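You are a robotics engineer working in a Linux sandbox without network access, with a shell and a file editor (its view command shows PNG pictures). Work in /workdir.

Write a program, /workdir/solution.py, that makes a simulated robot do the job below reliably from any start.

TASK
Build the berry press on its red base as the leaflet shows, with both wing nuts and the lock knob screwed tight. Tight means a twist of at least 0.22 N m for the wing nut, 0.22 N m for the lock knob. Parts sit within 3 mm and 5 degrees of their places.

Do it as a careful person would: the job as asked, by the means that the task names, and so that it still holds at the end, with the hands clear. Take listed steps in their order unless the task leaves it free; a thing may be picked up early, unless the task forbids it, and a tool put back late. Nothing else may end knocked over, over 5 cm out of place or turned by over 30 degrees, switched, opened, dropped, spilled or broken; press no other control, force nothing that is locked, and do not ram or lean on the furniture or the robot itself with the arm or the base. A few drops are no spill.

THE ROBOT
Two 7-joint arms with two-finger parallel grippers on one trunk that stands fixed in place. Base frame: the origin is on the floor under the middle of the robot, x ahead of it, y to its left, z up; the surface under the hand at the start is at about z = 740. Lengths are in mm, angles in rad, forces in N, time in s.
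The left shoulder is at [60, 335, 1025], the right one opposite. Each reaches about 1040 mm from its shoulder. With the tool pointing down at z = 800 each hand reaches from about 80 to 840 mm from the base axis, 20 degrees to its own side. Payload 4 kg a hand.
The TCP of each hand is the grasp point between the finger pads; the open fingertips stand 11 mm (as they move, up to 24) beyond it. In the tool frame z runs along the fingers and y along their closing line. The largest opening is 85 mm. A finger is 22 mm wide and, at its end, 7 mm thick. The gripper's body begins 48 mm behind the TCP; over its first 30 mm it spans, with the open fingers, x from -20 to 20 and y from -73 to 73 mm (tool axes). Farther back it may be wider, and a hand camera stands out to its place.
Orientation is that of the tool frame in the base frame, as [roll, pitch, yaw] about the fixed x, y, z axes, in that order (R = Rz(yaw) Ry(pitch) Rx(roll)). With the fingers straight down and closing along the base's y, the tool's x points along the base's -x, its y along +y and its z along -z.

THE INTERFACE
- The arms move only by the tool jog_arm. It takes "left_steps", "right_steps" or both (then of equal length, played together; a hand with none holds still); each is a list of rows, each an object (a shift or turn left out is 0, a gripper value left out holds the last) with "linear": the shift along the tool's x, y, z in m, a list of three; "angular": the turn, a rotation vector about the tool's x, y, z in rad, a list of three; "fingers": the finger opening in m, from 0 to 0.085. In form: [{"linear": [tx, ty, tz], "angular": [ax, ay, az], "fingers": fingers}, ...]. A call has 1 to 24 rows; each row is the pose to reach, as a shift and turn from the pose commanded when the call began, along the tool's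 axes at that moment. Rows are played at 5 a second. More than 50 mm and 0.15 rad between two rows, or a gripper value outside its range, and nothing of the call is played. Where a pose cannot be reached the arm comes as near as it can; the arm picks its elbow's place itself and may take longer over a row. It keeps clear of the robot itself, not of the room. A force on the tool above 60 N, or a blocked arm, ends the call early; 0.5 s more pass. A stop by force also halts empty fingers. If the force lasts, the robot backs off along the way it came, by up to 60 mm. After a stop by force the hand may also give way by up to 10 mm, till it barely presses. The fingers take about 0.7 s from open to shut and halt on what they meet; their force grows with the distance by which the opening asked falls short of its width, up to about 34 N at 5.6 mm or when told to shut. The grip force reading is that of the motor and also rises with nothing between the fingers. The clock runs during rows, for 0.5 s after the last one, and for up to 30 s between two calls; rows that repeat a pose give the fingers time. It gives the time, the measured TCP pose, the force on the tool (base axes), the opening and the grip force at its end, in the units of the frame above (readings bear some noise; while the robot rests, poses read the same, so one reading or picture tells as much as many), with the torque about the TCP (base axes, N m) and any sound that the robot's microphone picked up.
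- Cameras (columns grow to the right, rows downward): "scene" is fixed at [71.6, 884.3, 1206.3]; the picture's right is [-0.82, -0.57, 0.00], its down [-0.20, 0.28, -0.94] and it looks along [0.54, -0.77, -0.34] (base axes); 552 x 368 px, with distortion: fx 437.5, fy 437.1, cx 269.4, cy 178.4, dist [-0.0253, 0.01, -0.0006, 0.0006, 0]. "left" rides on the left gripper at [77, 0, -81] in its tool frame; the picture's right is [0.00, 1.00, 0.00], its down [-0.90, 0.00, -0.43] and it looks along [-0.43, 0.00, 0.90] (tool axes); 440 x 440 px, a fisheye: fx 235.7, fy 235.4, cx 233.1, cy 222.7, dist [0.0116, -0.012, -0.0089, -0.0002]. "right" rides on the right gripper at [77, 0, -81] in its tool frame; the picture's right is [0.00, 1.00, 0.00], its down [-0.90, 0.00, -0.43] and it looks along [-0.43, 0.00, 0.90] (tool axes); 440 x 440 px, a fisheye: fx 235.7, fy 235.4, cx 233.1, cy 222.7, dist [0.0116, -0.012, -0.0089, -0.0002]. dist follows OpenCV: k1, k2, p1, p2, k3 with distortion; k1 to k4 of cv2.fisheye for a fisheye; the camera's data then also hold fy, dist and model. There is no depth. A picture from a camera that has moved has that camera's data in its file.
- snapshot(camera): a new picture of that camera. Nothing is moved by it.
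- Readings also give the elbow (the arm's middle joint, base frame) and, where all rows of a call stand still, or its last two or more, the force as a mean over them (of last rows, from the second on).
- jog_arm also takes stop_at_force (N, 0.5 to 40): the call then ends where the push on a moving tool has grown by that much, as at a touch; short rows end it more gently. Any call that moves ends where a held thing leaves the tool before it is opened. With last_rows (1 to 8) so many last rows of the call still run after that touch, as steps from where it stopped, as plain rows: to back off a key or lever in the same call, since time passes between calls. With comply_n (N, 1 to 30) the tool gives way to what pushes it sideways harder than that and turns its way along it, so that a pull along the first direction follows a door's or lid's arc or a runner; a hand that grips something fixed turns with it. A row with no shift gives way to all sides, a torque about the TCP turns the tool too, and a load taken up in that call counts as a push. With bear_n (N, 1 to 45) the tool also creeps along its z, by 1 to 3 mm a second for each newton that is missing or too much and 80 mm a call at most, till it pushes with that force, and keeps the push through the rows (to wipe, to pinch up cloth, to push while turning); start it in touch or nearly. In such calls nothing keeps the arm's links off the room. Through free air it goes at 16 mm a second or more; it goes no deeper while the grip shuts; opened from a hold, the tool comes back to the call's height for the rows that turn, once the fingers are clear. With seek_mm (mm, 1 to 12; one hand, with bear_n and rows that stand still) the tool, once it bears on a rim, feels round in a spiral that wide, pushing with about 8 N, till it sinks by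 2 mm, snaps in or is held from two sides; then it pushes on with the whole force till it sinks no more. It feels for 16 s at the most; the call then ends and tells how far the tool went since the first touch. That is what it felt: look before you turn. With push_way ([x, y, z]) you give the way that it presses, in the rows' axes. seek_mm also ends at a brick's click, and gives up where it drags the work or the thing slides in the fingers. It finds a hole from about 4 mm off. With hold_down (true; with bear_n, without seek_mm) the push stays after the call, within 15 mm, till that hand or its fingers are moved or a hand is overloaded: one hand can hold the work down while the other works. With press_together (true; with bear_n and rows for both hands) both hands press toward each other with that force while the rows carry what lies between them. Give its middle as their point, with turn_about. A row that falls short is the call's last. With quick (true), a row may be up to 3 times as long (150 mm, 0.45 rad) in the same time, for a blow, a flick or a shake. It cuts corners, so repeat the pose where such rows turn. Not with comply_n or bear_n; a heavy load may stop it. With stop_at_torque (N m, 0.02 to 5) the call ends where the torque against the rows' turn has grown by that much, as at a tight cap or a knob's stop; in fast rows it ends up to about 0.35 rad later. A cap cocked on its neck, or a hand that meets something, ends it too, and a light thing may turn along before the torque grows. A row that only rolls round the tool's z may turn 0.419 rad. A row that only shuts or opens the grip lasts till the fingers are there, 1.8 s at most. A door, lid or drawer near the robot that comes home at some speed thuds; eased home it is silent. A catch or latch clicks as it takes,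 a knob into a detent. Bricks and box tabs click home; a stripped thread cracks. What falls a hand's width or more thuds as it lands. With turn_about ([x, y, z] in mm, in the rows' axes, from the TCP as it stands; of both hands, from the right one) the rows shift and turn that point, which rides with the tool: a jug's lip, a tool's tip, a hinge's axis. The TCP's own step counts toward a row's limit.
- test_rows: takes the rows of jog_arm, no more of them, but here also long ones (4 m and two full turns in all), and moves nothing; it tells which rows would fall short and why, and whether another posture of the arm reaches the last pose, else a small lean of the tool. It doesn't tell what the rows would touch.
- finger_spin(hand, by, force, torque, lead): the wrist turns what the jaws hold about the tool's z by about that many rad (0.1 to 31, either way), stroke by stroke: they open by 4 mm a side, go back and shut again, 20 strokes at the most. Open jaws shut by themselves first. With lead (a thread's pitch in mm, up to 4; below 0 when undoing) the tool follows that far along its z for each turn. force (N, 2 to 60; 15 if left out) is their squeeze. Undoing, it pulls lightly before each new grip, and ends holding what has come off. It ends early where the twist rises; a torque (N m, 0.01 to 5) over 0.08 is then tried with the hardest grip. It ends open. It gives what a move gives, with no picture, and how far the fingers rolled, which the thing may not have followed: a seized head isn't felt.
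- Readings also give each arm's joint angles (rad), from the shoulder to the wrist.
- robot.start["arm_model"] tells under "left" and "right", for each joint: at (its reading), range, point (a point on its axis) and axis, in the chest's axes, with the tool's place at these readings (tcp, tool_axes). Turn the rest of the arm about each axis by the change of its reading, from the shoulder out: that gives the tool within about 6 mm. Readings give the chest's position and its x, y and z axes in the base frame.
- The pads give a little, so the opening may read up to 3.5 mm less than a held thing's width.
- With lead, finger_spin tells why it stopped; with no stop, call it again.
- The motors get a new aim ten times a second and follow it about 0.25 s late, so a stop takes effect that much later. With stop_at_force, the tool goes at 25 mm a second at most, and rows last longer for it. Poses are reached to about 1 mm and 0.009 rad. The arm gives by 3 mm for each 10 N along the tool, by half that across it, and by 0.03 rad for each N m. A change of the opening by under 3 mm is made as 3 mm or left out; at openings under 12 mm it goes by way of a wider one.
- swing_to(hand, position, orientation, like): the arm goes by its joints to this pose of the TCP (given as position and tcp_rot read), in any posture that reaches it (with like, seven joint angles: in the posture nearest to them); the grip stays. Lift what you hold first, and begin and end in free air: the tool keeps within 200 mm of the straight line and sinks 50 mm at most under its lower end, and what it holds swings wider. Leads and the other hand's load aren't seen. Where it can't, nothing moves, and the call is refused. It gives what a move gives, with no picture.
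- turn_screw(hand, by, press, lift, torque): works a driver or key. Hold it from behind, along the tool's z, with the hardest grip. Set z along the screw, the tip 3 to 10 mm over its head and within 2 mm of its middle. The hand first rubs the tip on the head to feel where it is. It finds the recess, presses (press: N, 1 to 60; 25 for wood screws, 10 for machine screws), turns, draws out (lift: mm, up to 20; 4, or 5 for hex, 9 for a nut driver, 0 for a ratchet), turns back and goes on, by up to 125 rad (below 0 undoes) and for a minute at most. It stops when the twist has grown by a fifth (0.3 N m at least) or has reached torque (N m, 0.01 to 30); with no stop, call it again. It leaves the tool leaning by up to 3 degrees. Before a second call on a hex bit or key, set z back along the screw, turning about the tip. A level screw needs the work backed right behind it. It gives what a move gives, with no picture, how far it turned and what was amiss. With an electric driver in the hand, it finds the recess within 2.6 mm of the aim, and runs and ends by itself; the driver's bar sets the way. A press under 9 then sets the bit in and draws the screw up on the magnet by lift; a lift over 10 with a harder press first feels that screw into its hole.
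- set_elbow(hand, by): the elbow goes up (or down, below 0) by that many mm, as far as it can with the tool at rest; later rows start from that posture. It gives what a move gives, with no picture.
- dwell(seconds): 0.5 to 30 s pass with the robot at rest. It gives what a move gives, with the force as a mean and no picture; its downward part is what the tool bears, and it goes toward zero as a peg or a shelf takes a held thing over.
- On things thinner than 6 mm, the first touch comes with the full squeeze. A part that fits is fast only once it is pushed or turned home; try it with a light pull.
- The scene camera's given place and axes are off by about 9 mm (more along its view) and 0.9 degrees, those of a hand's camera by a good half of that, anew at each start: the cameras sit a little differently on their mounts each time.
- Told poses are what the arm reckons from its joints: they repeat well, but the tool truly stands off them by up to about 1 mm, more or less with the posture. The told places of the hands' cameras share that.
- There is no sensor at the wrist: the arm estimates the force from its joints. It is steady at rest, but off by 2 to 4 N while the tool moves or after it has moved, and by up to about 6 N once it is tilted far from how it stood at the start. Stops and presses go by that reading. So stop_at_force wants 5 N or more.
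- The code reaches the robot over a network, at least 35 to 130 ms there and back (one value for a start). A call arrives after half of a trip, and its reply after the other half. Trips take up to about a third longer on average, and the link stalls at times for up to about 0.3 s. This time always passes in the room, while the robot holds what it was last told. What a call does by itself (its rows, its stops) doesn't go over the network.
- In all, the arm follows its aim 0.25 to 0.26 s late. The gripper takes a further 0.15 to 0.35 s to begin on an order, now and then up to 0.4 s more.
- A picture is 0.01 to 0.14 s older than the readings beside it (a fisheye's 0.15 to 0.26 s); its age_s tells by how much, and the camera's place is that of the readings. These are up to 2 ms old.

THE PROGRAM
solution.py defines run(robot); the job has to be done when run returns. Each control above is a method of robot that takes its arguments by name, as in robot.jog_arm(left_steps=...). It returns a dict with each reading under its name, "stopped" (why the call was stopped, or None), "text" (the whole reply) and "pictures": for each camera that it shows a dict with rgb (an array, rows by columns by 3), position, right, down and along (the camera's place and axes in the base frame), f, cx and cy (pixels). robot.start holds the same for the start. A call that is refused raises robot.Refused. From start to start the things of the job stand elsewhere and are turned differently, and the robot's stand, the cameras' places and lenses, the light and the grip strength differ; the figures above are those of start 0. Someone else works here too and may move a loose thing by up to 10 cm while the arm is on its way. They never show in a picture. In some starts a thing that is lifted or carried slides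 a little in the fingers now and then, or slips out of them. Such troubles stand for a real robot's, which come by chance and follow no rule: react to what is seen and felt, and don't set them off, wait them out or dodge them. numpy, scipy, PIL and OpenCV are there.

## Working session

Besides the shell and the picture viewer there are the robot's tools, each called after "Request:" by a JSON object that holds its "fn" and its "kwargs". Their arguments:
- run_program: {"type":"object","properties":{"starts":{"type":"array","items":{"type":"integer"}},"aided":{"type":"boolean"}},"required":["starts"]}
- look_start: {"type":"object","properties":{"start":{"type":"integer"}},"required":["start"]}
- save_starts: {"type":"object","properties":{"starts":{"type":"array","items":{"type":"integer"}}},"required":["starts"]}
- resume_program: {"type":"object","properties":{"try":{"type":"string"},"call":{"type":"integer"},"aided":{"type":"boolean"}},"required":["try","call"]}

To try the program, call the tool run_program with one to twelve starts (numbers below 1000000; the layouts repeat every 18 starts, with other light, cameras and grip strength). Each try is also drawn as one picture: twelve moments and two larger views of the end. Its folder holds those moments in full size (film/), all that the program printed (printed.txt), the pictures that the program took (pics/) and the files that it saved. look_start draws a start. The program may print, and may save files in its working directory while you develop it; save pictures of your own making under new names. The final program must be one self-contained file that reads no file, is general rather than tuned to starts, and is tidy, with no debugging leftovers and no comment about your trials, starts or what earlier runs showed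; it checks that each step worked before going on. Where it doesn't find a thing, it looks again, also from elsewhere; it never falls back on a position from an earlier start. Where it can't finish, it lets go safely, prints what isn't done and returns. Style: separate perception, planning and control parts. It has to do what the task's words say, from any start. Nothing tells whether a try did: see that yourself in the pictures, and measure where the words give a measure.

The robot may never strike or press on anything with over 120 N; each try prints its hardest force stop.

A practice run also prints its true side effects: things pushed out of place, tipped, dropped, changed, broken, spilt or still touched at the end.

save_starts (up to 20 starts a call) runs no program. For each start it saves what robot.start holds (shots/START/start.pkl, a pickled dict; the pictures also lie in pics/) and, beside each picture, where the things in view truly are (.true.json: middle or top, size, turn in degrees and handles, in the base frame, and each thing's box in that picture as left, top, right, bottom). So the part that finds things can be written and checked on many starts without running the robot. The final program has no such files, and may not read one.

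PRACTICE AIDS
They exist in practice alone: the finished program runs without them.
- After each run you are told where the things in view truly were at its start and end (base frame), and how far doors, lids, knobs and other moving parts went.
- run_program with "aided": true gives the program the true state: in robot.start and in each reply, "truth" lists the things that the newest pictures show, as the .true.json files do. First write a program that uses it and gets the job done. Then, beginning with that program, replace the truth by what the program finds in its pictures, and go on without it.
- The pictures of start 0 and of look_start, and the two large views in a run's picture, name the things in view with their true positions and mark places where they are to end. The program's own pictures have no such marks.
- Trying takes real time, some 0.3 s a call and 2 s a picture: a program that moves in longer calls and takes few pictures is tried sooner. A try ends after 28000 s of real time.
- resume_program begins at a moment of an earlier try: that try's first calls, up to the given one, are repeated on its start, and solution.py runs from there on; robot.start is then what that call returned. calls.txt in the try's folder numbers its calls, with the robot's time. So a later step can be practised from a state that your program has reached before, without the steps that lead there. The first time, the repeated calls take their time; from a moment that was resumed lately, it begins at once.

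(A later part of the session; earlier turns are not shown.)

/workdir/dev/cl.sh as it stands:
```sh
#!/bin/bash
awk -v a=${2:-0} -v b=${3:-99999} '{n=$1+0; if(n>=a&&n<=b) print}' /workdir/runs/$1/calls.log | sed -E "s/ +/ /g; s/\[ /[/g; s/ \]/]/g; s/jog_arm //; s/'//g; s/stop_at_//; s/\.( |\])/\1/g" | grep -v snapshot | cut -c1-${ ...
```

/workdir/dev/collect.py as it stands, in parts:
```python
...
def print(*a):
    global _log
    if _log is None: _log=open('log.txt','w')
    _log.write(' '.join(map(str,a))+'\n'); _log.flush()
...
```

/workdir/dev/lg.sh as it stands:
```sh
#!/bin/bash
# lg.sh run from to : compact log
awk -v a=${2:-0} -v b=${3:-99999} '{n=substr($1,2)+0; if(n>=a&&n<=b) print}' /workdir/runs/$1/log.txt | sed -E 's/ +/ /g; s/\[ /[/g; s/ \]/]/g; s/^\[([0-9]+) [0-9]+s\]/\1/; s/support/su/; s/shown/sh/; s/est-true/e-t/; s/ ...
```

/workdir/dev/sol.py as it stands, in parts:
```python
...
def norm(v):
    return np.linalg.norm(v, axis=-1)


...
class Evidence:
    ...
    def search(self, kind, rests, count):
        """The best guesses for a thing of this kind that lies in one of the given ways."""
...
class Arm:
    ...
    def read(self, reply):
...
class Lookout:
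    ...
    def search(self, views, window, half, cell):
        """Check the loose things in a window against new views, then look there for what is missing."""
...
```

```bash
cd /workdir; dev/cl.sh 014_start3006 851 1011 200 | cut -c1-190 | awk 'NR<50 || NR%1==0' | head -75
```

```text
851 1397.2 l 20 p[619.4 14.5 1080.1] F[1.8 -0.8 -0.3] M[0.03, 0.04, 0.1] w40.8/0.0 q7 -0.113 
852 1398.3 dwell {seconds: 0.5} 
854 1399.5 dwell {seconds: 0.5} 
855 1401.9 {force: 12} l 5 p[627.3 9.7 1035.2] F[1 1 -0.9] M[-0.11, 0.03, 0.12] w40.4/0.2 q7 -0.106 
856 1404.3 l 8 p[627.8 9 1034.5] F[2 -1 -0.5] M[0.05, 0.15, 0.03] w40.4/0.0 q7 -1.016 
857 1405.9 l 2 p[627.5 9.4 1034.8] F[1.3 0.9 -0.8] M[0.08, 0.28, -0.03] w29.2/28.1 q7 -1.016 
858 1406.8 l 2 p[627.5 9.4 1034.8] F[1.5 1.4 -0.9] M[0.06, 0.29, -0.04] w29.2/28.9 q7 -1.016 
859 1410.4 {torque: 1.2} l 15 p[629.2 13.6 1034.7] F[1.5 4.1 -2.1] M[-0.17, 0.5, 0.22] w29.2/29.3 q7 0.81 
860 1411.8 l 2 p[629 11.3 1034.5] F[1.8 1.2 -0.7] M[-0.23, 0.27, 0.14] w40.0/0.1 q7 0.808 
861 1415.5 l 15 p[627 8.3 1034] F[0.1 0.3 -1.7] M[0.0, -0.11, -0.09] w40.0/0.1 q7 -1.005 
862 1416.9 l 2 p[627 8.9 1034] F[-0.2 1.2 -0.9] M[0.04, 0.07, 0.05] w29.6/28.4 q7 -1.005 
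863 1417.9 l 2 p[627 8.9 1034] F[-0.5 1.4 -0.8] M[0.04, 0.05, 0.05] w29.6/28.6 q7 -1.005 
864 1421.5 {torque: 1.2} l 15 p[629.1 14 1034.1] F[-1.4 4.2 -1] M[0.21, 0.12, 0.11] w29.6/28.6 q7 0.805 
865 1423.3 l 2 p[629.1 14 1034.1] F[0.6 -0.3 -1.1] M[0.12, 0.08, 0.07] w40.0/0.0 q7 0.805 
866 1426.8 l 15 p[626.8 6.4 1035] F[0.5 1.1 -1.1] M[-0.15, -0.07, 0.08] w40.0/0.0 q7 -1.012 
867 1428.2 l 2 p[625.8 8.4 1035.4] F[-3.2 3 0.6] M[0.06, -0.02, 0.02] w29.6/28.8 q7 -1.011 
868 1429.2 l 2 p[625.8 8.4 1035.4] F[-3.2 3.2 0.5] M[0.03, -0.02, 0.02] w29.6/28.8 q7 -1.011 
869 1432.9 {torque: 1.2} l 15 p[628.9 15.3 1035.1] F[-4.9 6.1 2.8] M[0.2, 0.34, -0.03] w29.6/28.7 q7 0.799 
870 1434.7 l 2 p[628.9 15.4 1035.1] F[1.8 -1.6 0.9] M[0.16, 0.17, -0.05] w40.0/0.1 q7 0.799 
871 1438.3 l 15 p[628.2 3.5 1034] F[0.4 3.4 -0.4] M[0.02, 0.06, -0.05] w40.4/1.4 q7 -1.026 
872 1439.7 l 2 p[625.5 7.9 1035] F[-10.3 11 1.9] M[0.13, -0.17, -0.08] w29.6/28.5 q7 -1.03 
873 1440.7 l 2 p[625.5 7.9 1035] F[-10.3 10.7 1.8] M[0.19, -0.18, -0.07] w29.6/28.6 q7 -1.03 
874 1444.3 {torque: 1.2} l 15 p[629 13.8 1035.1] F[-10 12.1 3.2] M[0.48, 0.22, 0.11] w29.6/28.4 q7 0.799 
875 1446.5 l 2 p[628.9 15.2 1034.7] F[0.5 0 -1.3] M[-0.02, 0.12, 0.12] w40.0/0.0 q7 0.796 
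876 1450.1 l 15 p[631.1 4.7 1033.4] F[0.6 5.7 -1.9] M[0.37, 0.08, 0.1] w41.2/3.1 q7 -1.021 
877 1451.7 l 2 p[627.8 9.1 1034.6] F[-10.8 12.2 0.4] M[0.52, -0.12, -0.08] w29.6/29.4 q7 -1.021 
878 1452.6 l 2 p[627.9 9.1 1034.6] F[-10.6 12.1 0.4] M[0.51, -0.1, -0.07] w29.6/29.2 q7 -1.021 
879 1456.2 {torque: 1.2} l 15 p[629.5 11.9 1034.5] F[-7.7 13.7 2.5] M[0.14, 0.41, -0.02] w29.6/28.6 q7 0.785 
880 1458.6 l 2 p[629.2 13.1 1034.2] F[1.6 -0.4 -0.8] M[0.02, 0.12, 0.03] w40.0/0.0 q7 0.778 
881 1462.2 l 15 p[630.7 4 1033.8] F[0.8 7.4 -1.2] M[0.14, 0.08, 0.02] w41.2/3.1 q7 -1.021 
882 1463.6 l 2 p[628.3 7.8 1035.7] F[-8 12.2 2.3] M[0.58, 0.17, 0.09] w29.6/28.9 q7 -1.023 
883 1464.5 l 2 p[628.3 7.7 1035.7] F[-8.1 12 2.4] M[0.56, 0.15, 0.08] w29.6/29.0 q7 -1.023 
884 1468.2 {torque: 1.2} l 15 p[629.5 12.3 1034.9] F[-5.7 15.6 2.8] M[-0.17, 0.08, -0.04] w29.6/29.0 q7 0.785 
885 1470.5 l 2 p[629.5 12.7 1034.8] F[-0.4 0.4 -1.6] M[-0.17, -0.19, -0.02] w40.0/0.1 q7 0.784 
886 1474.0 l 15 p[628.8 3.1 1032.6] F[-0.6 6.9 -0.9] M[-0.16, -0.25, -0.03] w40.8/2.3 q7 -1.021 
887 1475.6 l 2 p[626 8.1 1033.9] F[-8.4 13 2.7] M[0.26, 0.29, 0.14] w29.2/28.3 q7 -1.03 
888 1476.6 l 2 p[626 8.1 1033.9] F[-8.6 12.9 2.7] M[0.27, 0.25, 0.14] w29.2/28.5 q7 -1.03 
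889 1480.3 {torque: 1.2} l 15 p[629.3 11 1034.6] F[-7.4 13.9 1.2] M[0.11, 0.31, 0.07] w29.2/29.2 q7 0.785 
890 1482.5 l 2 p[629.2 15.3 1033.5] F[1.1 0.8 -1.5] M[-0.22, 0.05, 0.02] w40.0/0.1 q7 0.782 
891 1486.1 l 15 p[629.8 3 1034.8] F[-1.5 9.3 -0.4] M[0.36, -0.08, 0.09] w41.6/4.8 q7 -1.03 
892 1488.0 l 2 p[627 6.4 1036.6] F[-8.2 13.7 2.8] M[0.48, 0.22, 0.31] w29.6/28.6 q7 -1.03 
893 1488.9 l 2 p[627.1 6.4 1036.6] F[-8.2 13.6 3.1] M[0.46, 0.23, 0.31] w29.6/28.3 q7 -1.03 
894 1492.5 {torque: 1.2} l 15 p[629.6 10.2 1036.6] F[-6.7 14.8 6.7] M[0.14, 0.44, -0.04] w29.6/29.0 q7 0.775 
895 1494.7 l 2 p[629.6 13.8 1035.8] F[-0.8 -0.7 -1.2] M[0.05, -0.27, 0.04] w40.0/0.1 q7 0.771 
896 1498.4 l 15 p[628.5 2.2 1031.5] F[-1.4 8.6 0] M[0.18, 0.11, 0.15] w41.6/4.3 q7 -1.026 
897 1499.8 l 4 p[618.3 -8 1077.5] F[0.6 -0.9 -2.4] M[0.23, 0.09, -0.2] w40.0/0.1 q7 -1.025 
898 1500.9 dwell {seconds: 0.5} 
900 1502.0 dwell {seconds: 0.5} 
901 1507.2 l 17 p[190.7 543.9 1093] F[0.9 -1 -1.4] M[0.09, 0.15, 0.25] w40.0/0.1 q7 0.555 
902 1510.6 r 13 p[617.5 6.7 1077.3] F[0.3 -1.6 0.7] M[0.36, 0.16, 0.02] w40.8/0.1 q7 -0.173 
903 1511.7 dwell {seconds: 0.5} 
905 1512.8 dwell {seconds: 0.5} 
906 1515.2 {force: 12} r 5 p[628.9 9 1034.4] F[0.6 -1.3 1.4] M[0.25, 0.14, 0.03] w40.4/0.1 q7 -0.182 
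907 1517.4 r 8 p[630 7.5 1034.4] F[-0.1 -1.3 0.6] M[0.3, 0.0, -0.09] w40.8/0.0 q7 0.733 
908 1518.8 r 2 p[629.6 7.6 1036.3] F[0.1 -1.3 3.5] M[0.26, 0.08, -0.05] w29.6/28.7 q7 0.733 
909 1519.8 r 2 p[629.6 7.6 1036.3] F[0.4 -0.9 3.6] M[0.26, 0.07, -0.08] w29.6/28.4 q7 0.731 
910 1523.3 {torque: 1.2} r 15 p[628.4 11.4 1036.1] F[1 0.3 4.1] M[0.03, 0.14, 0.03] w29.6/28.9 q7 -1.072 
911 1525.2 r 2 p[628.5 11.3 1036] F[0.4 -0.4 0.1] M[0.09, 0.03, -0.03] w40.0/0.1 q7 -1.072 
912 1528.7 r 15 p[630.2 7.1 1032.5] F[1.5 -1.3 0.5] M[0.29, 0.25, 0.05] w40.0/0.0 q7 0.737 
913 1530.1 r 2 p[629.7 7.5 1032.7] F[0.7 -2 0.8] M[0.35, 0.29, 0.09] w29.6/28.6 q7 0.737 
914 1531.1 r 2 p[629.7 7.5 1032.7] F[0.5 -1.9 0.8] M[0.34, 0.29, 0.09] w29.6/29.1 q7 0.737 
915 1534.7 {torque: 1.2} r 15 p[628.4 11.4 1032.7] F[-2.3 0.1 -4.5] M[0.35, 0.1, 0.12] w29.6/28.9 q7 -1.073 
916 1536.5 r 2 p[628.4 11.4 1032.8] F[0.8 -0.2 -0.1] M[0.12, 0.1, 0.05] w40.0/0.1 q7 -1.075 
917 1540.2 r 15 p[630.5 7.3 1036.7] F[0.5 -1.2 2.1] M[0.28, 0.13, -0.03] w40.0/0.0 q7 0.737 
918 1541.6 r 2 p[629.7 7.8 1036.6] F[-2.1 -0.8 1.7] M[0.28, 0.2, -0.03] w29.6/29.5 q7 0.735 
919 1542.5 r 2 p[629.7 7.8 1036.6] F[-2.1 -1 1.9] M[0.3, 0.18, -0.02] w29.6/28.4 q7 0.735 
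920 1546.3 {torque: 1.2} r 15 p[628.1 11.2 1036.4] F[-2.8 0.4 3.6] M[0.13, 0.02, 0.05] w29.6/28.0 q7 -1.073 
921 1547.7 r 2 p[628.7 10.6 1034.3] F[0.6 -0.9 0] M[0.18, 0.16, -0.03] w40.0/0.0 q7 -1.073 
922 1551.4 r 15 p[630.7 8.1 1035.5] F[0.5 -2.4 0.7] M[0.37, 0.1, 0.04] w40.0/0.1 q7 0.733 
923 1553.2 r 2 p[630.2 8.6 1034.9] F[-2.1 -1.5 1.1] M[0.23, 0.17, 0.05] w29.6/28.9 q7 0.735 
924 1554.2 r 2 p[630.2 8.6 1034.9] F[-2 -1.6 1.2] M[0.24, 0.15, 0.05] w29.6/29.0 q7 0.735 
925 1557.8 {torque: 1.2} r 15 p[628.8 11.1 1034.7] F[1.3 2.4 1.6] M[0.19, 0.05, 0.12] w29.6/28.7 q7 -1.075 
926 1559.6 r 2 p[628.8 11.1 1034.8] F[-0.6 -0.1 1] M[0.06, -0.06, 0.11] w40.0/0.1 q7 -1.073 
927 1563.1 r 15 p[629.9 6.8 1034.5] F[0.7 -0.9 0.3] M[0.2, 0.01, -0.07] w40.0/0.0 q7 0.74 
928 1564.5 r 2 p[629.4 7 1034.7] F[-0.9 -0.9 1.1] M[0.16, 0.01, -0.09] w29.6/28.3 q7 0.74 
```

```bash
cd /workdir; cat > dev/k1.py <<'E'
import re,glob,sys,numpy as np
for d in sorted(glob.glob(f'/workdir/runs/{sys.argv[1]}_*')):
    L=open(d+'/calls.log').read().splitlines(); out=[]
    for i,l in enumerate(L):
        if "'stop_at_torque': 1.2" in l:
            g=lambda l,k:np.array([float(x) for x in re.split(r'[ ,]+',re.search(k+r'\[([^\]]*)\]',l).group(1).strip())])
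            a,b=g(l,'M'),g(L[i+1],'M'); F=g(l,'F')-g(L[i+1],'F')
            out.append(f'{(a-b)[2]*100:.0f}'+(f'({np.linalg.norm(F):.0f})' if np.linalg.norm(F)>8 else ''))
    print(d[-4:],' '.join(out))
E
python3 dev/k1.py 014; dev/lg.sh 014_start3012 300 345; dev/cl.sh 014_start3012 325 340 260
```

```text
3006 8 4 2(10) -1(17) -5(17) -2(17) 5(16) -8(18) 6 7 8 1 4 3 6 -4 -4 5 -1 6 -3 1 -3 -3 -3 35 31 28
3007 -8 -3 10 1 3 16 2 2 -18 1 7 -16 3 11 2 1 10 2 4 10 26 25 55
3008 -2 0 3 4 8 -1 -3 3 -1 3 3 3(9) 1(13) 2(11) 7(14) 7 1 4 2 1 -4 53 44 50
3009 8 0 8 0 8 0 4 8 9 -6 -10 0 24 -2 12 -2 -4 5 13 1 22 35 66
3010 3 0 3 -2 8 1 1 4 1 4 3 3 4 2 2 3 3 0(8) 3(9) 3(10) 31(10) 37 38
3011 2 4(8) 3 3(13) 1(14) 5(14) 5(13) 6(16) 6(15) 13(14) -16(18) 1(14) 6(14) 12(15) 0(15) -1(14) 9(14) 2(15) -1(14) 6(14) -1(14) 4(14) 2(14) 2(14) 4(14) 13(15) 2(14) 4 2 3 2 2 46 51 52
3012 
3013 2 9 5 4 7 4 4 2(10) 9(15) 3(15) 2(13) -3(16) 1(13) 4(15) 8(15) 1(15) 2(16) -3(15) -4(14) -4(15) 2(16) 3(14) 20(13) 33 23 28 29
3014 3 -3 2 4 2 3(9) 5(16) 3(13) 2(15) 7(14) -2(18) 4(18) 9(18) 2(17) 2(17) 8(16) 0(19) 0 2 -1 5 4 7 0 -2 55 36 30
3015 -1 1(8) 3(14) 9(14) -1(18) -6(17) 0 6 3 6 12 1 -1 3 1 -12 1 4 4 -18 -7 8 31 27 13 32 22 30
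3016 
3017 -4 0 -2 0 1 7 -3 5 4 1 -6 4 -1 1 12 2 5 3 -5 -1 22 34 26
305 in hand su 0.65 sh 0.87 moved [-0.8 0.5 0.7] turn [0 0.3 0] e-t [0.1 -1.4 -1] tilt 90/90 yaw -123/48
305 SET DOWN
310 in hand su 0.77 sh 0.87 moved [-0.3 0 0.1] turn [0 -0 -0] e-t [0.5 0.9 0.6] tilt 0/0 yaw -150/30
312 release at [521 419.4 798.2] tool tilt 45 F [-0.9 -0.9 -0.1]
318 confirm moved 2.1 turn 0.4 e-t [1.1 1.2 0.5] tilt 0/0 yaw -150/30
318 FETCH stave at [522.1 420.2 797.5] left tilt 20 w 12 cost 0.9 direct True slide [0 0 0]
324 confirm moved 1.9 turn 0.0 e-t [-0.6 0.3 0.5] tilt 0/0 yaw -150/30
334 in hand su 0.78 sh 0.87 moved [-0.4 0.5 0.6] turn [0.1 0.6 0.2] e-t [-0.4 0.1 -0.3] tilt 0/0 yaw 30/30
335 MISHAP the arm cannot swing there (it found no way there; nothing moved)
336 MISHAP the arm cannot swing there (it found no way there; nothing moved)
337 MISHAP the arm cannot swing there (it found no way there; nothing moved)
338 MISHAP the arm cannot swing there (it found no way there; nothing moved)
339 MISHAP the arm cannot swing there (it found no way there; nothing moved)
340 MISHAP the arm cannot swing there (it found no way there; nothing moved)
341 MISHAP the arm cannot swing there (it found no way there; nothing moved)
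342 MISHAP the arm cannot swing there (it found no way there; nothing moved)
343 MISHAP the arm cannot swing there (it found no way there; nothing moved)
344 MISHAP the arm cannot swing there (it found no way there; nothing moved)
345 MISHAP the arm cannot swing there (it found no way there; nothing moved)
325 521.4 l 1 p[529.1 402.4 896] F[-0.2 1.6 1.5] M[-0.23, -0.24, 0.15] w22.0/0.1 q7 1.0 
326 523.6 {force: 12} l 1 p[522.7 415.2 858.6] F[0.9 1.9 2.1] M[-0.22, -0.1, 0.21] w22.0/0.0 q7 0.995 
327 524.7 {force: 12} l 2 p[522.3 415.9 853.5] F[0.1 1.5 1.2] M[-0.13, -0.25, 0.08] w22.0/0.0 q7 0.993 
328 526.9 l 2 p[522.4 415.7 853.7] F[-0.8 1.9 1.1] M[-0.21, -0.37, 0.11] w12.0/36.5 q7 0.988 
329 528.0 l 2 p[522.4 415.7 853.7] F[-0.8 1.9 1.2] M[-0.21, -0.36, 0.11] w12.0/37.1 q7 0.988 
330 529.5 {force: 25} l 4 p[522 416.7 868.7] F[-0.7 1.8 -1.6] M[-0.1, -0.29, 0.1] w12.0/36.6 q7 0.995 
331 530.6 l 2 p[522.2 415.6 916.4] F[-0.6 1.9 -1.4] M[-0.29, -0.23, 0.02] w12.0/36.8 q7 1.018 
332 531.7 dwell {seconds: 0.5} 
334 533.0 dwell {seconds: 0.5} 
335 537.1 swing_to {hand: left, position: [853.53, 368.44, 1100.36]} l 0 p[853.6 368.9 1100.3] F[-1.3 1.6 -0.3] M[-0.35, -0.36, -0.43] w12.0/36.8 q7 0.798 
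336 538.9 dwell {seconds: 1} 
337 541.0 dwell {seconds: 1} 
338 543.2 dwell {seconds: 1} 
339 545.4 dwell {seconds: 1} 
340 547.6 dwell {seconds: 1} 
```

```bash
cd /workdir; cat src/d_planning.py | sed -n 1,420p
```

```text
# ======================================================================================
# Planning: arm postures, grasps, free room, and routes
# ======================================================================================

SIDES = ('left', 'right')
UPPER_ARM, FOREARM, WRIST_TO_TCP, LONGEST_REACH = 420.8, 314.4, 309.5, 723.0
SWIVELS = np.array([0.0, 0.45, -0.45, 0.9, -0.9])
STEP, TURN, ROLL = 43.0, 0.128, 0.39
STAND_OFF, LIFT, HOVER = 75.0, 60.0, 14.0
TRAVEL_HEIGHTS = (0, 110, 190, 260, 320, 380)
HOPELESS = 9.0


def skew(v):
    return np.cross(np.eye(3), v)


def zyz_angles(R):
    """Both sets of angles that give R as turns about z, y and z."""
    first = np.stack([np.arctan2(R[..., 1, 2], R[..., 0, 2]), np.arccos(np.clip(R[..., 2, 2], -1, 1)),
                      np.arctan2(R[..., 2, 1], -R[..., 2, 0])], -1)
    return first, first * [1, -1, 1] + np.where(first > 0, -np.pi, np.pi) * [1, 0, 1]


class Chain:
    """An arm's kinematics."""

    def __init__(self, start, side):
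        model = start['arm_model'][side]
        chest = pose(start['chest position'], np.array(start['chest axes'], float).T)
        self.told, (self.low, self.high) = np.array(model['at']), np.array(model['range']).T
        self.points, self.axes = carry(chest, model['point']), unit(model['axis']) @ chest[:3, :3].T
        self.tool = chest @ aimed(model['tcp'], model['tool_axes'][2], np.array(model['tool_axes'][0]))
        tool, points, axes = (part[0] for part in self.forward(np.zeros((1, 7))))
        self.shoulder, self.upright_tool = points[1], tool[:3, :3]
        self.signs = np.sign([axis @ (Y if k % 2 else Z) for k, axis in enumerate(axes)])

    def forward(self, postures):
        """Tool poses, and points on the joints' axes with those axes."""
        turn = postures - self.told
        T = np.tile(np.eye(4), (len(postures), 1, 1))
        points, axes = np.zeros((2, len(postures), 7, 3))
        for k, (point, axis) in enumerate(zip(self.points, self.axes)):
            points[:, k], axes[:, k] = T[:, :3, :3] @ point + T[:, :3, 3], T[:, :3, :3] @ axis
            K, angle = skew(axis), turn[:, k, None, None]
            T[:, :3, :3] = T[:, :3, :3] @ (np.eye(3) + np.sin(angle) * K + (1 - np.cos(angle)) * (K @ K))
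            T[:, :3, 3] = points[:, k] - T[:, :3, :3] @ point
        return T @ self.tool, points, axes

    def stretch(self, tools):
        return norm(backed(tools, WRIST_TO_TCP)[..., :3, 3] - self.shoulder)

    def postures(self, tools):
        """For each tool pose, a posture per elbow swivel and wrist side, and its strain (inf: out of reach)."""
        line = (backed(tools, WRIST_TO_TCP)[:, :3, 3] - self.shoulder)[:, None]
        far, u = norm(line), unit(line)
        bend = np.arccos(np.clip((far ** 2 - UPPER_ARM ** 2 - FOREARM ** 2) / (2 * UPPER_ARM * FOREARM), -1, 1))
        lift = np.arctan2(FOREARM * np.sin(bend), UPPER_ARM + FOREARM * np.cos(bend))[..., None]
        up = unit(Z - u * u[..., 2:])
        out = up * np.cos(SWIVELS)[:, None] + np.cross(u, up) * np.sin(SWIVELS)[:, None]
        across = np.cross(out, u)

        def frame(angle):
            return np.stack([u * np.sin(angle) - out * np.cos(angle), across, u * np.cos(angle) + out * np.sin(angle)], -1)

        one, other = zyz_angles(frame(lift))
        shoulder = np.where(abs(one[..., 2:]) < abs(other[..., 2:]), one, other)
        arm = np.concatenate([shoulder, np.broadcast_to(bend[..., None], shoulder.shape[:2] + (1,))], -1)
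        wrists = zyz_angles(frame(lift - bend[..., None]).swapaxes(-1, -2) @ (tools[:, None, :3, :3] @ self.upright_tool.T))
        q = np.concatenate([np.concatenate([arm, wrist], -1) for wrist in wrists], 1) * self.signs
        room = np.minimum(q - self.low, self.high - q)
        strain = (ramp(room, 0.5, 0.1) ** 2).sum(-1) * 0.6 + ramp(far, 670, LONGEST_REACH) ** 2 + np.tile(SWIVELS, 2) ** 2
        return q, np.where((room.min(-1) > 0.1) & (far < LONGEST_REACH), strain + 0.15 * abs(q[..., 4]), np.inf)

    def slack(self, postures):
        """How far the joints stay from their limits."""
        return np.minimum(postures - self.low, self.high - postures).min()

    def elbows(self, postures):
        pan, lean = (postures * self.signs).T[:2]
        return self.shoulder + UPPER_ARM * np.column_stack([np.sin(lean) * np.cos(pan), np.sin(lean) * np.sin(pan), np.cos(lean)])

    def nearer(self, posture, tool, share=1.0):
        """The posture after one least step toward a tool pose, and how far off it was before."""
        T, points, axes = (part[0] for part in self.forward(posture[None]))
        error = np.r_[(tool - T)[:3, 3] / 1000, turn_between(T, tool)]
        J = np.hstack([np.cross(axes, T[:3, 3] - points) / 1000, axes]).T
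        return posture + share * J.T @ np.linalg.solve(J @ J.T + 1e-5 * np.eye(6), error), norm(error)

    def arc(self, vias, start, goal):
        """Postures and tool poses from start to goal when all joints turn evenly from via to via."""
        spent = np.r_[0, np.cumsum(abs(np.diff(vias, axis=0)).max(1) + 1e-6)]
        share = np.linspace(0, 1, int(spent[-1] / 0.06) + 3)
        postures = np.column_stack([np.interp(share * spent[-1], spent, joint) for joint in np.transpose(vias)])
        tools = self.forward(postures)[0]
        tools = shifted(tools, np.outer(1 - share, (start - tools[0])[:3, 3]) + np.outer(share, (goal - tools[-1])[:3, 3]))
        return postures, np.concatenate([[start], tools[1:-1], [goal]])

    def track(self, posture, tools):
        """The postures that the arm takes as it follows tool poses, or None where it would fall short."""
        path = [posture]
        for tool in self.forward(posture[None])[0] @ inverse(tools[0]) @ tools[1:]:
            for share in (0.5, 1, 1):
                posture, error = self.nearer(posture, tool, share)
            if error > 0.01 or self.slack(posture) < 0.04 or posture[3] < 0.25 or abs(posture - path[-1]).max() > 0.6:
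                return None
            path.append(posture)

    def arm_balls(self, postures):
        """Middles of balls that hold the upper arm and the forearm."""
        _, points, _ = self.forward(postures)
        shoulder, elbow, wrist = points[:, 1:2], points[:, 3:4], points[:, 5:6]
        share = np.linspace(0, 1, 6)[:, None]
        return np.concatenate([shoulder + (elbow - shoulder) * share[2:], elbow + (wrist - elbow) * share[1:]], 1)


ARM_RADIUS = 56.0


@functools.lru_cache(maxsize=None)
def gripper_balls(width):
    """Balls (middle, radius) that fill the hand, in the tool frame."""
    y, tip = width / 2, fingertip(width)
    groups = [(lattice([-11, -5.5, 0, 5.5, 11], [y, y + 7], [tip]), 0), (lattice([-11, 11], [y, y + 7], tip - np.arange(4, 25, 4)), 0),
              (lattice([-7.5, -2.5, 2.5, 7.5], [y + 3.5], tip - np.arange(3.5, 36, 6)), 3.5),
              (lattice([-3, 3], [y + 8.5], tip - np.arange(11, 42, 7)), 5)]
    for a, b, half in finger_links(width):
        groups.append(([[x, *spot] for x in (7 - half, half - 7) for spot in np.linspace(a, b, 4)], 8))
    groups += [(np.array(points) * [1, -1, 1], radius) for points, radius in groups]
    groups += [(lattice([0], [-9, 9], [-63]), 15), (lattice([0], [-20, 20], [-80]), 24),
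               (lattice([0], [0], np.arange(-112, -250, -26)), 44), (lattice([0], [0], [-275, -310]), 52),
               (lattice([-40], [0], [-95, -112]), 22), ([[82, 0, -97]], 24), ([[62, 0, -110], [45, 0, -120]], 15),
               (lattice([56], [-25, 0, 25], [-155]), 26)]
    return np.vstack([np.column_stack([points, np.full(len(points), radius)]) for points, radius in groups])


class Grasps:
    """Tool poses in a thing's frame, with the width that is held, the opening round it and a cost."""

    def __init__(self, poses, widths, openings, costs):
        self.poses, self.widths, self.openings, self.costs = map(np.array, (poses, widths, openings, costs))

    def drawn_back(self, by):
        return Grasps(backed(self.poses, by), self.widths, self.openings, self.costs + 0.6 * by)

    def only(self, rows):
        return Grasps(self.poses[rows], self.widths[rows], self.openings[rows], self.costs[rows])


def pinches(kind, spots, closing, ahead, width, tilts, depths, plays=(12,), wanted_area=120, cost=0.0):
    """Grasps that close along an axis on spots of a thing; tilts (degrees) turn the fingers about that axis,
    depths say how far the tips pass the spot, plays how much wider the fingers come."""
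    tip = fingertip(width)
    pad = lattice(np.arange(-9.75, 10, 1.5), [width / 2 - 0.9], tip - np.arange(1.25, 30, 1.5))
    rows = []
    for spot, tilt, depth in itertools.product(spots, np.radians(tilts), depths):
        z = Rotation.from_rotvec(closing * tilt).apply(ahead)
        for side in (1, -1):
            G = aimed(spot + z * (depth - tip), z, np.cross(side * closing, z))
            area = min((kind.shape.gap(carry(G, pad * [1, s, 1]), 0, 1) < 0).sum() * 2.25 for s in (1, -1))
            for play in plays if area > 0.4 * wanted_area else ():
                balls = gripper_balls(width + play)
                points = np.vstack([carry(backed(G, back), balls[:, :3]) for back in (0, 12)])
                if kind.shape.gap(points, np.tile(balls[:, 3], 2), 2).min() > 1.5:
                    rows.append((G, width, width + play, cost + 3 * ramp(area, wanted_area, 0) ** 2 * 2 + ramp(play, 14, 0)))
    return rows


def in_sight(points, width):
    """Which points, given in the tool frame, the hand's camera sees."""
    return (unit(points - CAMERA[:3, 3]) @ CAMERA[:3, 2] > 0.66) & ~gripper_shape(width).hides(points, CAMERA[:3, 3])


@functools.lru_cache(maxsize=None)
def grasps_of(kind):
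    """The grasps on a kind of thing, leaving out those that its symmetry repeats."""
    def upright(rows, tilt_cost):
        return [(G, width, opening, cost + tilt_cost * np.arccos(np.clip(-G[2, 2], -1, 1))) for G, width, opening, cost in rows]

    few, many = [0, -12, 12, -24, 24, -36, 36], [0, 12, 24, 36, 48, 60, 75, 90]
    if kind is STAVE:
        rows = (pinches(kind, [Z * 55], Y, -Z, 36, range(0, 40, 10), (6, 9, 14), (7, 14))
                + pinches(kind, [Z * 46], X, -Z, 12, range(0, 90, 10), (8, 14), (10,), 240)
                + pinches(kind, [Z * 0, Z * 25], X, -Z, 12, (60, 90), (8,), (10,), 240))
        for tilt in (20, 30, 38, 45, 52, 60, 70, 80, 90):
            corner = 11 * heading(np.radians(tilt))
            spots = [X * (corner[0] - 4.2) + Z * (corner[1] + lowest) for lowest in (46, 42, 37, 31, 24, 10, -11)]
            rows += pinches(kind, spots, Y, -Z, 36, [tilt], [0], (7, 14))
        foot = lattice([-6, 6], [-18, 18], [-50, -65, -80])
        rows = [(G, width, opening, cost + 1.5 * (1 - in_sight(carry(inverse(G), foot), width).mean())
                 + 2 * ramp(norm((G @ CAMERA)[:2, 3]), 70, 20)) for G, width, opening, cost in rows]
    elif kind is HOOP:
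        rows = upright(pinches(kind, [X * 62.8 + Z * 21], X, -Z, 19, few, (6, 8), (12,), 12), 1)
    elif kind is SLEEVE:
        rows = upright(pinches(kind, [X * 44.2 + Z * 121], X, -Z, 4.6, few + [-50, 50, -65, 65], (5, 8), (12,), 30), 1)
    elif kind is PLUNGER:
        rows = upright(pinches(kind, [Z * 116], X, -Z, 31, many, (6, 12), (8, 16), 90), 1)
    elif kind is CROSSBAR:
        rows = upright(pinches(kind, [Z * 78], X, -Z, 10, many[:5], (4, 6.5), (16,), 110)
                       + pinches(kind, [Z * 78], Y, -Z, 10, many[:5], (4, 6.5), (16,), 110, cost=0.6)
                       + pinches(kind, [Z * 52], X, -Z, 14, many[3:], (4, 9), (18,), 100, cost=0.8), 1)
    elif kind is NUT:
        rows = upright(pinches(kind, [Z * 20.5], X, -Z, 43.6, (0, 12, 24, 156, 168, 180), (7, 10), (10,), 4), 1)
        for lean in (0, 8, -8, 16, -16, 25, -25, 35):
            spot = Y * (8.5 - 11 * abs(np.sin(np.radians(lean)))) + Z * (20.5 - 5 * np.sign(lean))
            level = pinches(kind, [spot], X, -Z, 43.6, [90 - lean], [0], (10,), 4, cost=abs(lean) / 5)
            rows += level + [(pose(turn=Z * roll) @ G, 42, 54, cost + 1) for G, _, _, cost in level for roll in (NUT_ROLL, -NUT_ROLL)]
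    elif kind is HANDLE:
        rolls = [Rotation.from_rotvec(X * roll).apply([Y, -Z]) for roll in (-0.8, 0.8)]
        rows = upright(pinches(kind, [Z * 9.25], Y, -Z, 23, many[:5], (2, 5, 7), (14,), 200)
                       + pinches(kind, [Z * 9.25], Z, -Y, 18.5, many[:3], (5, 8), (14,), 200), 1)
        rows += [row for y, z in rolls for row in pinches(kind, [X * 27 + Z * 9.25], y, z, 7.6, (0, 20), (3, 5), (8,), 40, cost=2)]
    else:
        rows = upright(pinches(kind, [Z * 19], X, -Z, 29, many + [110, 135, 160, 180], (4, 7), (14,), 50), 1)
        rows += pinches(kind, [Z * 15.5], X, -Z, 29, (118, 125, 132), (3, 5), (14,), 25, cost=3)
        rows = [(G, width, opening, cost + 2 * ramp(unit((G @ CAMERA)[:3, 3])[2], 0.8, 0.9)) for G, width, opening, cost in rows]
    return Grasps(*zip(*rows))


def turns_of(kind):
    """The turns of a thing in itself that leave it as good for a grasp or a seat."""
    return np.array([pose(turn=Z * k * np.pi / 12) @ twin for k in range(24 if kind.round else 1) for twin in kind.twins])


class Seat:
    """Where a part goes: `on` what, how high over that thing's origin, how far above this it first
    meets the press (`entry`) and is clear of it all round, and where the hand may let go (the first is best)."""

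    def __init__(self, on, height, entry, releases, clear=None):
        self.on, self.height, self.entry, self.releases = on, height, entry, releases
        self.clear = clear or entry + HOVER

    def places(self, seats, costs):
        """The poses in which to let go over these seats, their costs, and the rise from there to the hover."""
        places = np.concatenate([shifted(seats, Z * release) for release in self.releases])
        return places, np.concatenate([costs + k for k in range(len(self.releases))]), self.clear - self.releases[0]


SEATS = {STAVE: Seat(BASE, 97.5, 23, (13, 15.5), 128), HOOP: Seat(BASE, 136, 19, (7, 10)), SLEEVE: Seat(BASE, 40, 119, (5, 9)),
         PLUNGER: Seat(BASE, 40, 125, (1,)), CROSSBAR: Seat(BASE, BAR_HEIGHT, 28, (1,)), NUT: Seat(BASE, 213.75, 4.25, (0.5,)),
         HANDLE: Seat(CROSSBAR, 70, 29, (1,)), KNOB: Seat(CROSSBAR, 95.5, 3.5, (0.5,))}
PARTS = list(SEATS)


def seats_of(kind, carrier):
    if kind is STAVE:
        spots = [pose(turn=Z * k * np.pi / 4) @ pose(X * SLOT_RADIUS) for k in range(8)]
    elif kind is NUT:
        spots = [pose(X * x, Z * k * np.pi / 8) for x in (POST_X, -POST_X) for k in range(8)]
    else:
        spots = [np.eye(4)]
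    return shifted(carrier.pose @ np.array(spots), Z * SEATS[kind].height)


class Twist:
    """How a nut or knob is turned: how far it sinks, the height of its centre when it is down, the fingers' opening,
    how far their tips may pass that centre, the hand's possible rolls, and half a stroke.
    A fork turns about the tool's axis and is lifted between strokes; a grip turns about the thread's."""

    def __init__(self, sink, centre, opening, depths, rolls, window, fork):
        self.sink, self.centre, self.opening = sink, centre, opening
        self.depths, self.rolls, self.window, self.fork = depths, rolls, window, fork

    def turned(self, tool, centre, angle):
        return turned(tool, angle * (tool[:3, 2] if self.fork else -Z), centre)

    def rehearsal(self, tool, centre):
        """Poses that stand for all that the hand does."""
        there = [self.turned(tool, centre, angle) for angle in np.linspace(-self.window, self.window, 13)]
        back = [backed(T, 36 * self.fork) for T in there]
        return np.array(there[6:] + back[::-1] + there[:7] + [backed(tool, 45)])


TWISTS = {NUT: Twist(8.25, 15, 25, (7.5, 5, 2.5), np.arange(8) * np.pi / 4, 1.95, True),
          KNOB: Twist(7, 23, 40, (13, 10), (0, np.pi), 0.9, False)}


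def pushed(thing, contact, way, runs):
    """The poses of a thing that a fingertip pushes along the table, without slipping, by these runs."""
    T, poses = thing.pose, []
    spread = 0.7 * norm((carry(T, thing.kind.corners) - thing.middle)[:, :2]).max()
    for done, run in zip([0, *runs], runs):
        finger = contact + way * done
        lever = (finger - carry(T, thing.kind.middle)) * [1, 1, 0]
        spin = np.cross(lever, way) * (run - done) / (spread ** 2 + lever @ lever)
        T = shifted(turned(T, spin, finger), way * (run - done))
        poses.append(T)
    return np.array(poses)


class Ways:
    """A table of ways to have a hand at a thing; each column is an array."""

    def __init__(self, **columns):
        self.__dict__.update(columns)

    def __len__(self):
        return len(self.cost)

    def __bool__(self):
        return np.size(self.cost) > 0

    def __getitem__(self, rows):
        return Ways(**{name: column[rows] for name, column in self.__dict__.items()})

    def cheapest_first(self):
        return self[np.argsort(self.cost)[:np.isfinite(self.cost).sum()]]


class Room:
    """What is known of the room: the table, the things on it, the walls round it, and the arms."""

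    def __init__(self, table, arms):
        self.table, self.arms, self.things = table, arms, []
        self.floor, self.failures, self.shoved_from = TABLE_Z, [], []
        self.homes = {arm: self.parking(arm.chain) for arm in arms}

    def parking(self, chain):
        """A pose and posture in which an arm waits, as far out to its side as the walls allow."""
        for ahead, out in ((130, 210), (190, 150), (230, 70), (240, 0)):
            home = aimed(chain.shoulder + [ahead, out * np.sign(chain.shoulder[1]), 70], -Z, X)
            if self.hand_gap(home[None], 85, cap=60)[0] > 50:
                break
        return home, chain.postures(home[None])[0][0, 0]

    def without(self, *things):
        return [thing for thing in self.things if thing not in things]

    def gap(self, points, radii, skip=(), cap=8.0):
        """Free room round each of several sets of balls (the last two axes of `points` are one set).
        The table's height is known so well that the room over it counts double."""
        flat = points.reshape(-1, 3)
        radii = np.broadcast_to(radii, points.shape[:-1]).ravel()
        x, y, _ = carry(inverse(self.table.pose), flat).T
        beside = np.maximum(abs(x) - TABLE_HALF[0], abs(y) - TABLE_HALF[1])
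        walls = np.minimum(TABLE_HALF[0] - x, np.minimum(TABLE_HALF[1] + y, TABLE_HALF[1] + 200 - y))
        gaps = np.minimum(np.minimum(np.maximum(2 * (flat[:, 2] - self.floor) - radii, beside), walls) - radii, cap)
        for thing in self.without(*skip):
            gaps = np.minimum(gaps, thing.gap(flat, radii, cap))
        return gaps.reshape(points.shape[:-1]).min(-1)

    def hand_gap(self, tools, widths, skip=(), cap=8.0):
        gaps, widths = np.zeros(len(tools)), np.broadcast_to(widths, len(tools))
        for width in np.unique(widths):
            balls, rows = gripper_balls(width), np.nonzero(widths == width)[0]
            for part in np.array_split(rows, len(rows) // 400 + 1):
                gaps[part] = self.gap(carry(tools[part], balls[:, :3]), balls[:, 3], skip, cap)
        return gaps

    def arm_gap(self, arm, postures, tools, parked=False):
        """Free room round an arm's links, and between the arm with its hand and the rest of the robot,
        the other arm being where it is, or else parked."""
        other = self.arms[1 - self.arms.index(arm)]
        tool, posture = self.homes[other] if parked else (other.pose, other.posture)
        hand = np.array([[0, 0, -z] for z in (20, 90, 160, 230)] + [[60, 0, -115]])
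        mine = arm.chain.arm_balls(postures)
        theirs = np.vstack([other.chain.arm_balls(posture[None])[0], carry(tool, hand),
                            np.linspace(arm.chain.shoulder, other.chain.shoulder, 8)[1:] - Z * 150])
        apart = norm(np.concatenate([mine, carry(tools, hand)], 1)[:, :, None] - theirs).min((1, 2))
        return np.minimum(self.gap(mine, ARM_RADIUS, cap=60), apart - 2 * ARM_RADIUS - 15)

    def reachable(self, arm, tools, detours=()):
        """The easiest posture at each tool pose from which the arm can also go to its detours, and its strain."""
        postures, strains, choice = np.zeros((len(tools), 7)), np.full(len(tools), np.inf), np.zeros(len(tools), int)
        rows = np.nonzero(np.max([arm.chain.stretch(T) for T in (tools, *detours)], axis=0) < LONGEST_REACH)[0]
        if len(rows):
            q, strain = arm.chain.postures(tools[rows])
            for T in detours:
                there, more = arm.chain.postures(T[rows])
                strain = np.where(abs(there - q).max(-1) < 1.2, np.maximum(strain, more), np.inf)
            fine = np.nonzero(np.isfinite(strain))
            wall = carry(inverse(self.table.pose), arm.chain.elbows(q[fine]))[:, 1] + TABLE_HALF[1]
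            strain[fine] += np.where(wall > ARM_RADIUS + 25, ramp(wall, 170, 80), np.inf)
            best = strain.argmin(1)
            postures[rows], strains[rows] = q[np.arange(len(q)), best], strain.min(1)
            choice[rows] = best
        for T in (tools, *detours[:1]):
            rows = np.nonzero(np.isfinite(strains))[0]
            if len(rows):
                there = arm.chain.postures(T[rows])[0][np.arange(len(rows)), choice[rows]]
                gap = self.arm_gap(arm, there, T[rows], parked=True)
                strains[rows] += np.where(gap > 20, ramp(gap, 60, 20), np.inf)
        for failure in self.failures:
            strains += 3 * ramp(norm(tools[:, :3, 3] - failure[:3, 3]), 40, 15) * ramp(norm(norm((tools - failure)[:, :3, :3])), 0.7, 0.2)
        return postures, strains

    def ways(self, kind, places, costs, grasps, *demands, **more):
        """All free ways to hold a thing at some places, cheapest first."""
        turns = turns_of(kind)
        place, turn, grasp = np.indices((len(places), len(turns), len(grasps.poses))).reshape(3, -1)
        body = (places[:, None] @ turns)[place, turn]
        tool = body @ grasps.poses[grasp]
        low = carry(tool, [[0, 0, -112], [82, 0, -97]])[..., 2] - [44, 24]
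        cost = grasps.costs[grasp] / 2 + np.array(costs)[place] + np.arccos(np.clip(-tool[:, 2, 2], -1, 1)) ** 2
        ways = Ways(place=place, grasp=grasp, body=body, tool=tool, cost=cost,
                    width=grasps.widths[grasp], opening=grasps.openings[grasp])
        return self.free(ways[(tool[:, 2, 2] < 0.1) & (low.min(1) > TABLE_Z)], *demands, **more)

    def free(self, ways, rise, arms, skip=(), slide=np.zeros(3), margin=1.0):
        """Those ways that an arm reaches and in which the hand touches nothing, be it open and drawing back,
        or shut, sliding and rising; cheapest first."""
        found = []
        for arm in arms:
            posture, strain = self.reachable(arm, ways.tool, [backed(ways.tool, STAND_OFF), shifted(ways.tool, slide + rise * Z)])
            found.append(dict(ways.__dict__, arm=np.full(len(ways), arm), posture=posture,
                              cost=ways.cost + strain + 0.3 * arm.parked))
        ways = Ways(**{name: np.concatenate([part[name] for part in found]) for name in found[0]}).cheapest_first()
        moves = [(0, Z * 0), (None, Z * 0), (25, Z * 0), (50, Z * 0), (STAND_OFF, Z * 0), (None, slide + Z * 18), (None, slide + Z * 40)]
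        moves += [(None, slide * share) for share in (0.5, 1) if slide.any()]
        for back, shift in moves:
            if len(ways):
                tools = shifted(backed(ways.tool, back or 0), shift)
                gap = self.hand_gap(tools, ways.width if back is None else ways.opening, skip)
                ways.cost = ways.cost + np.where(gap > (2.5 if back else margin), 0.7 * ramp(gap, 6, 1) ** 2, np.inf)
                ways = ways.cheapest_first()
        return ways
```

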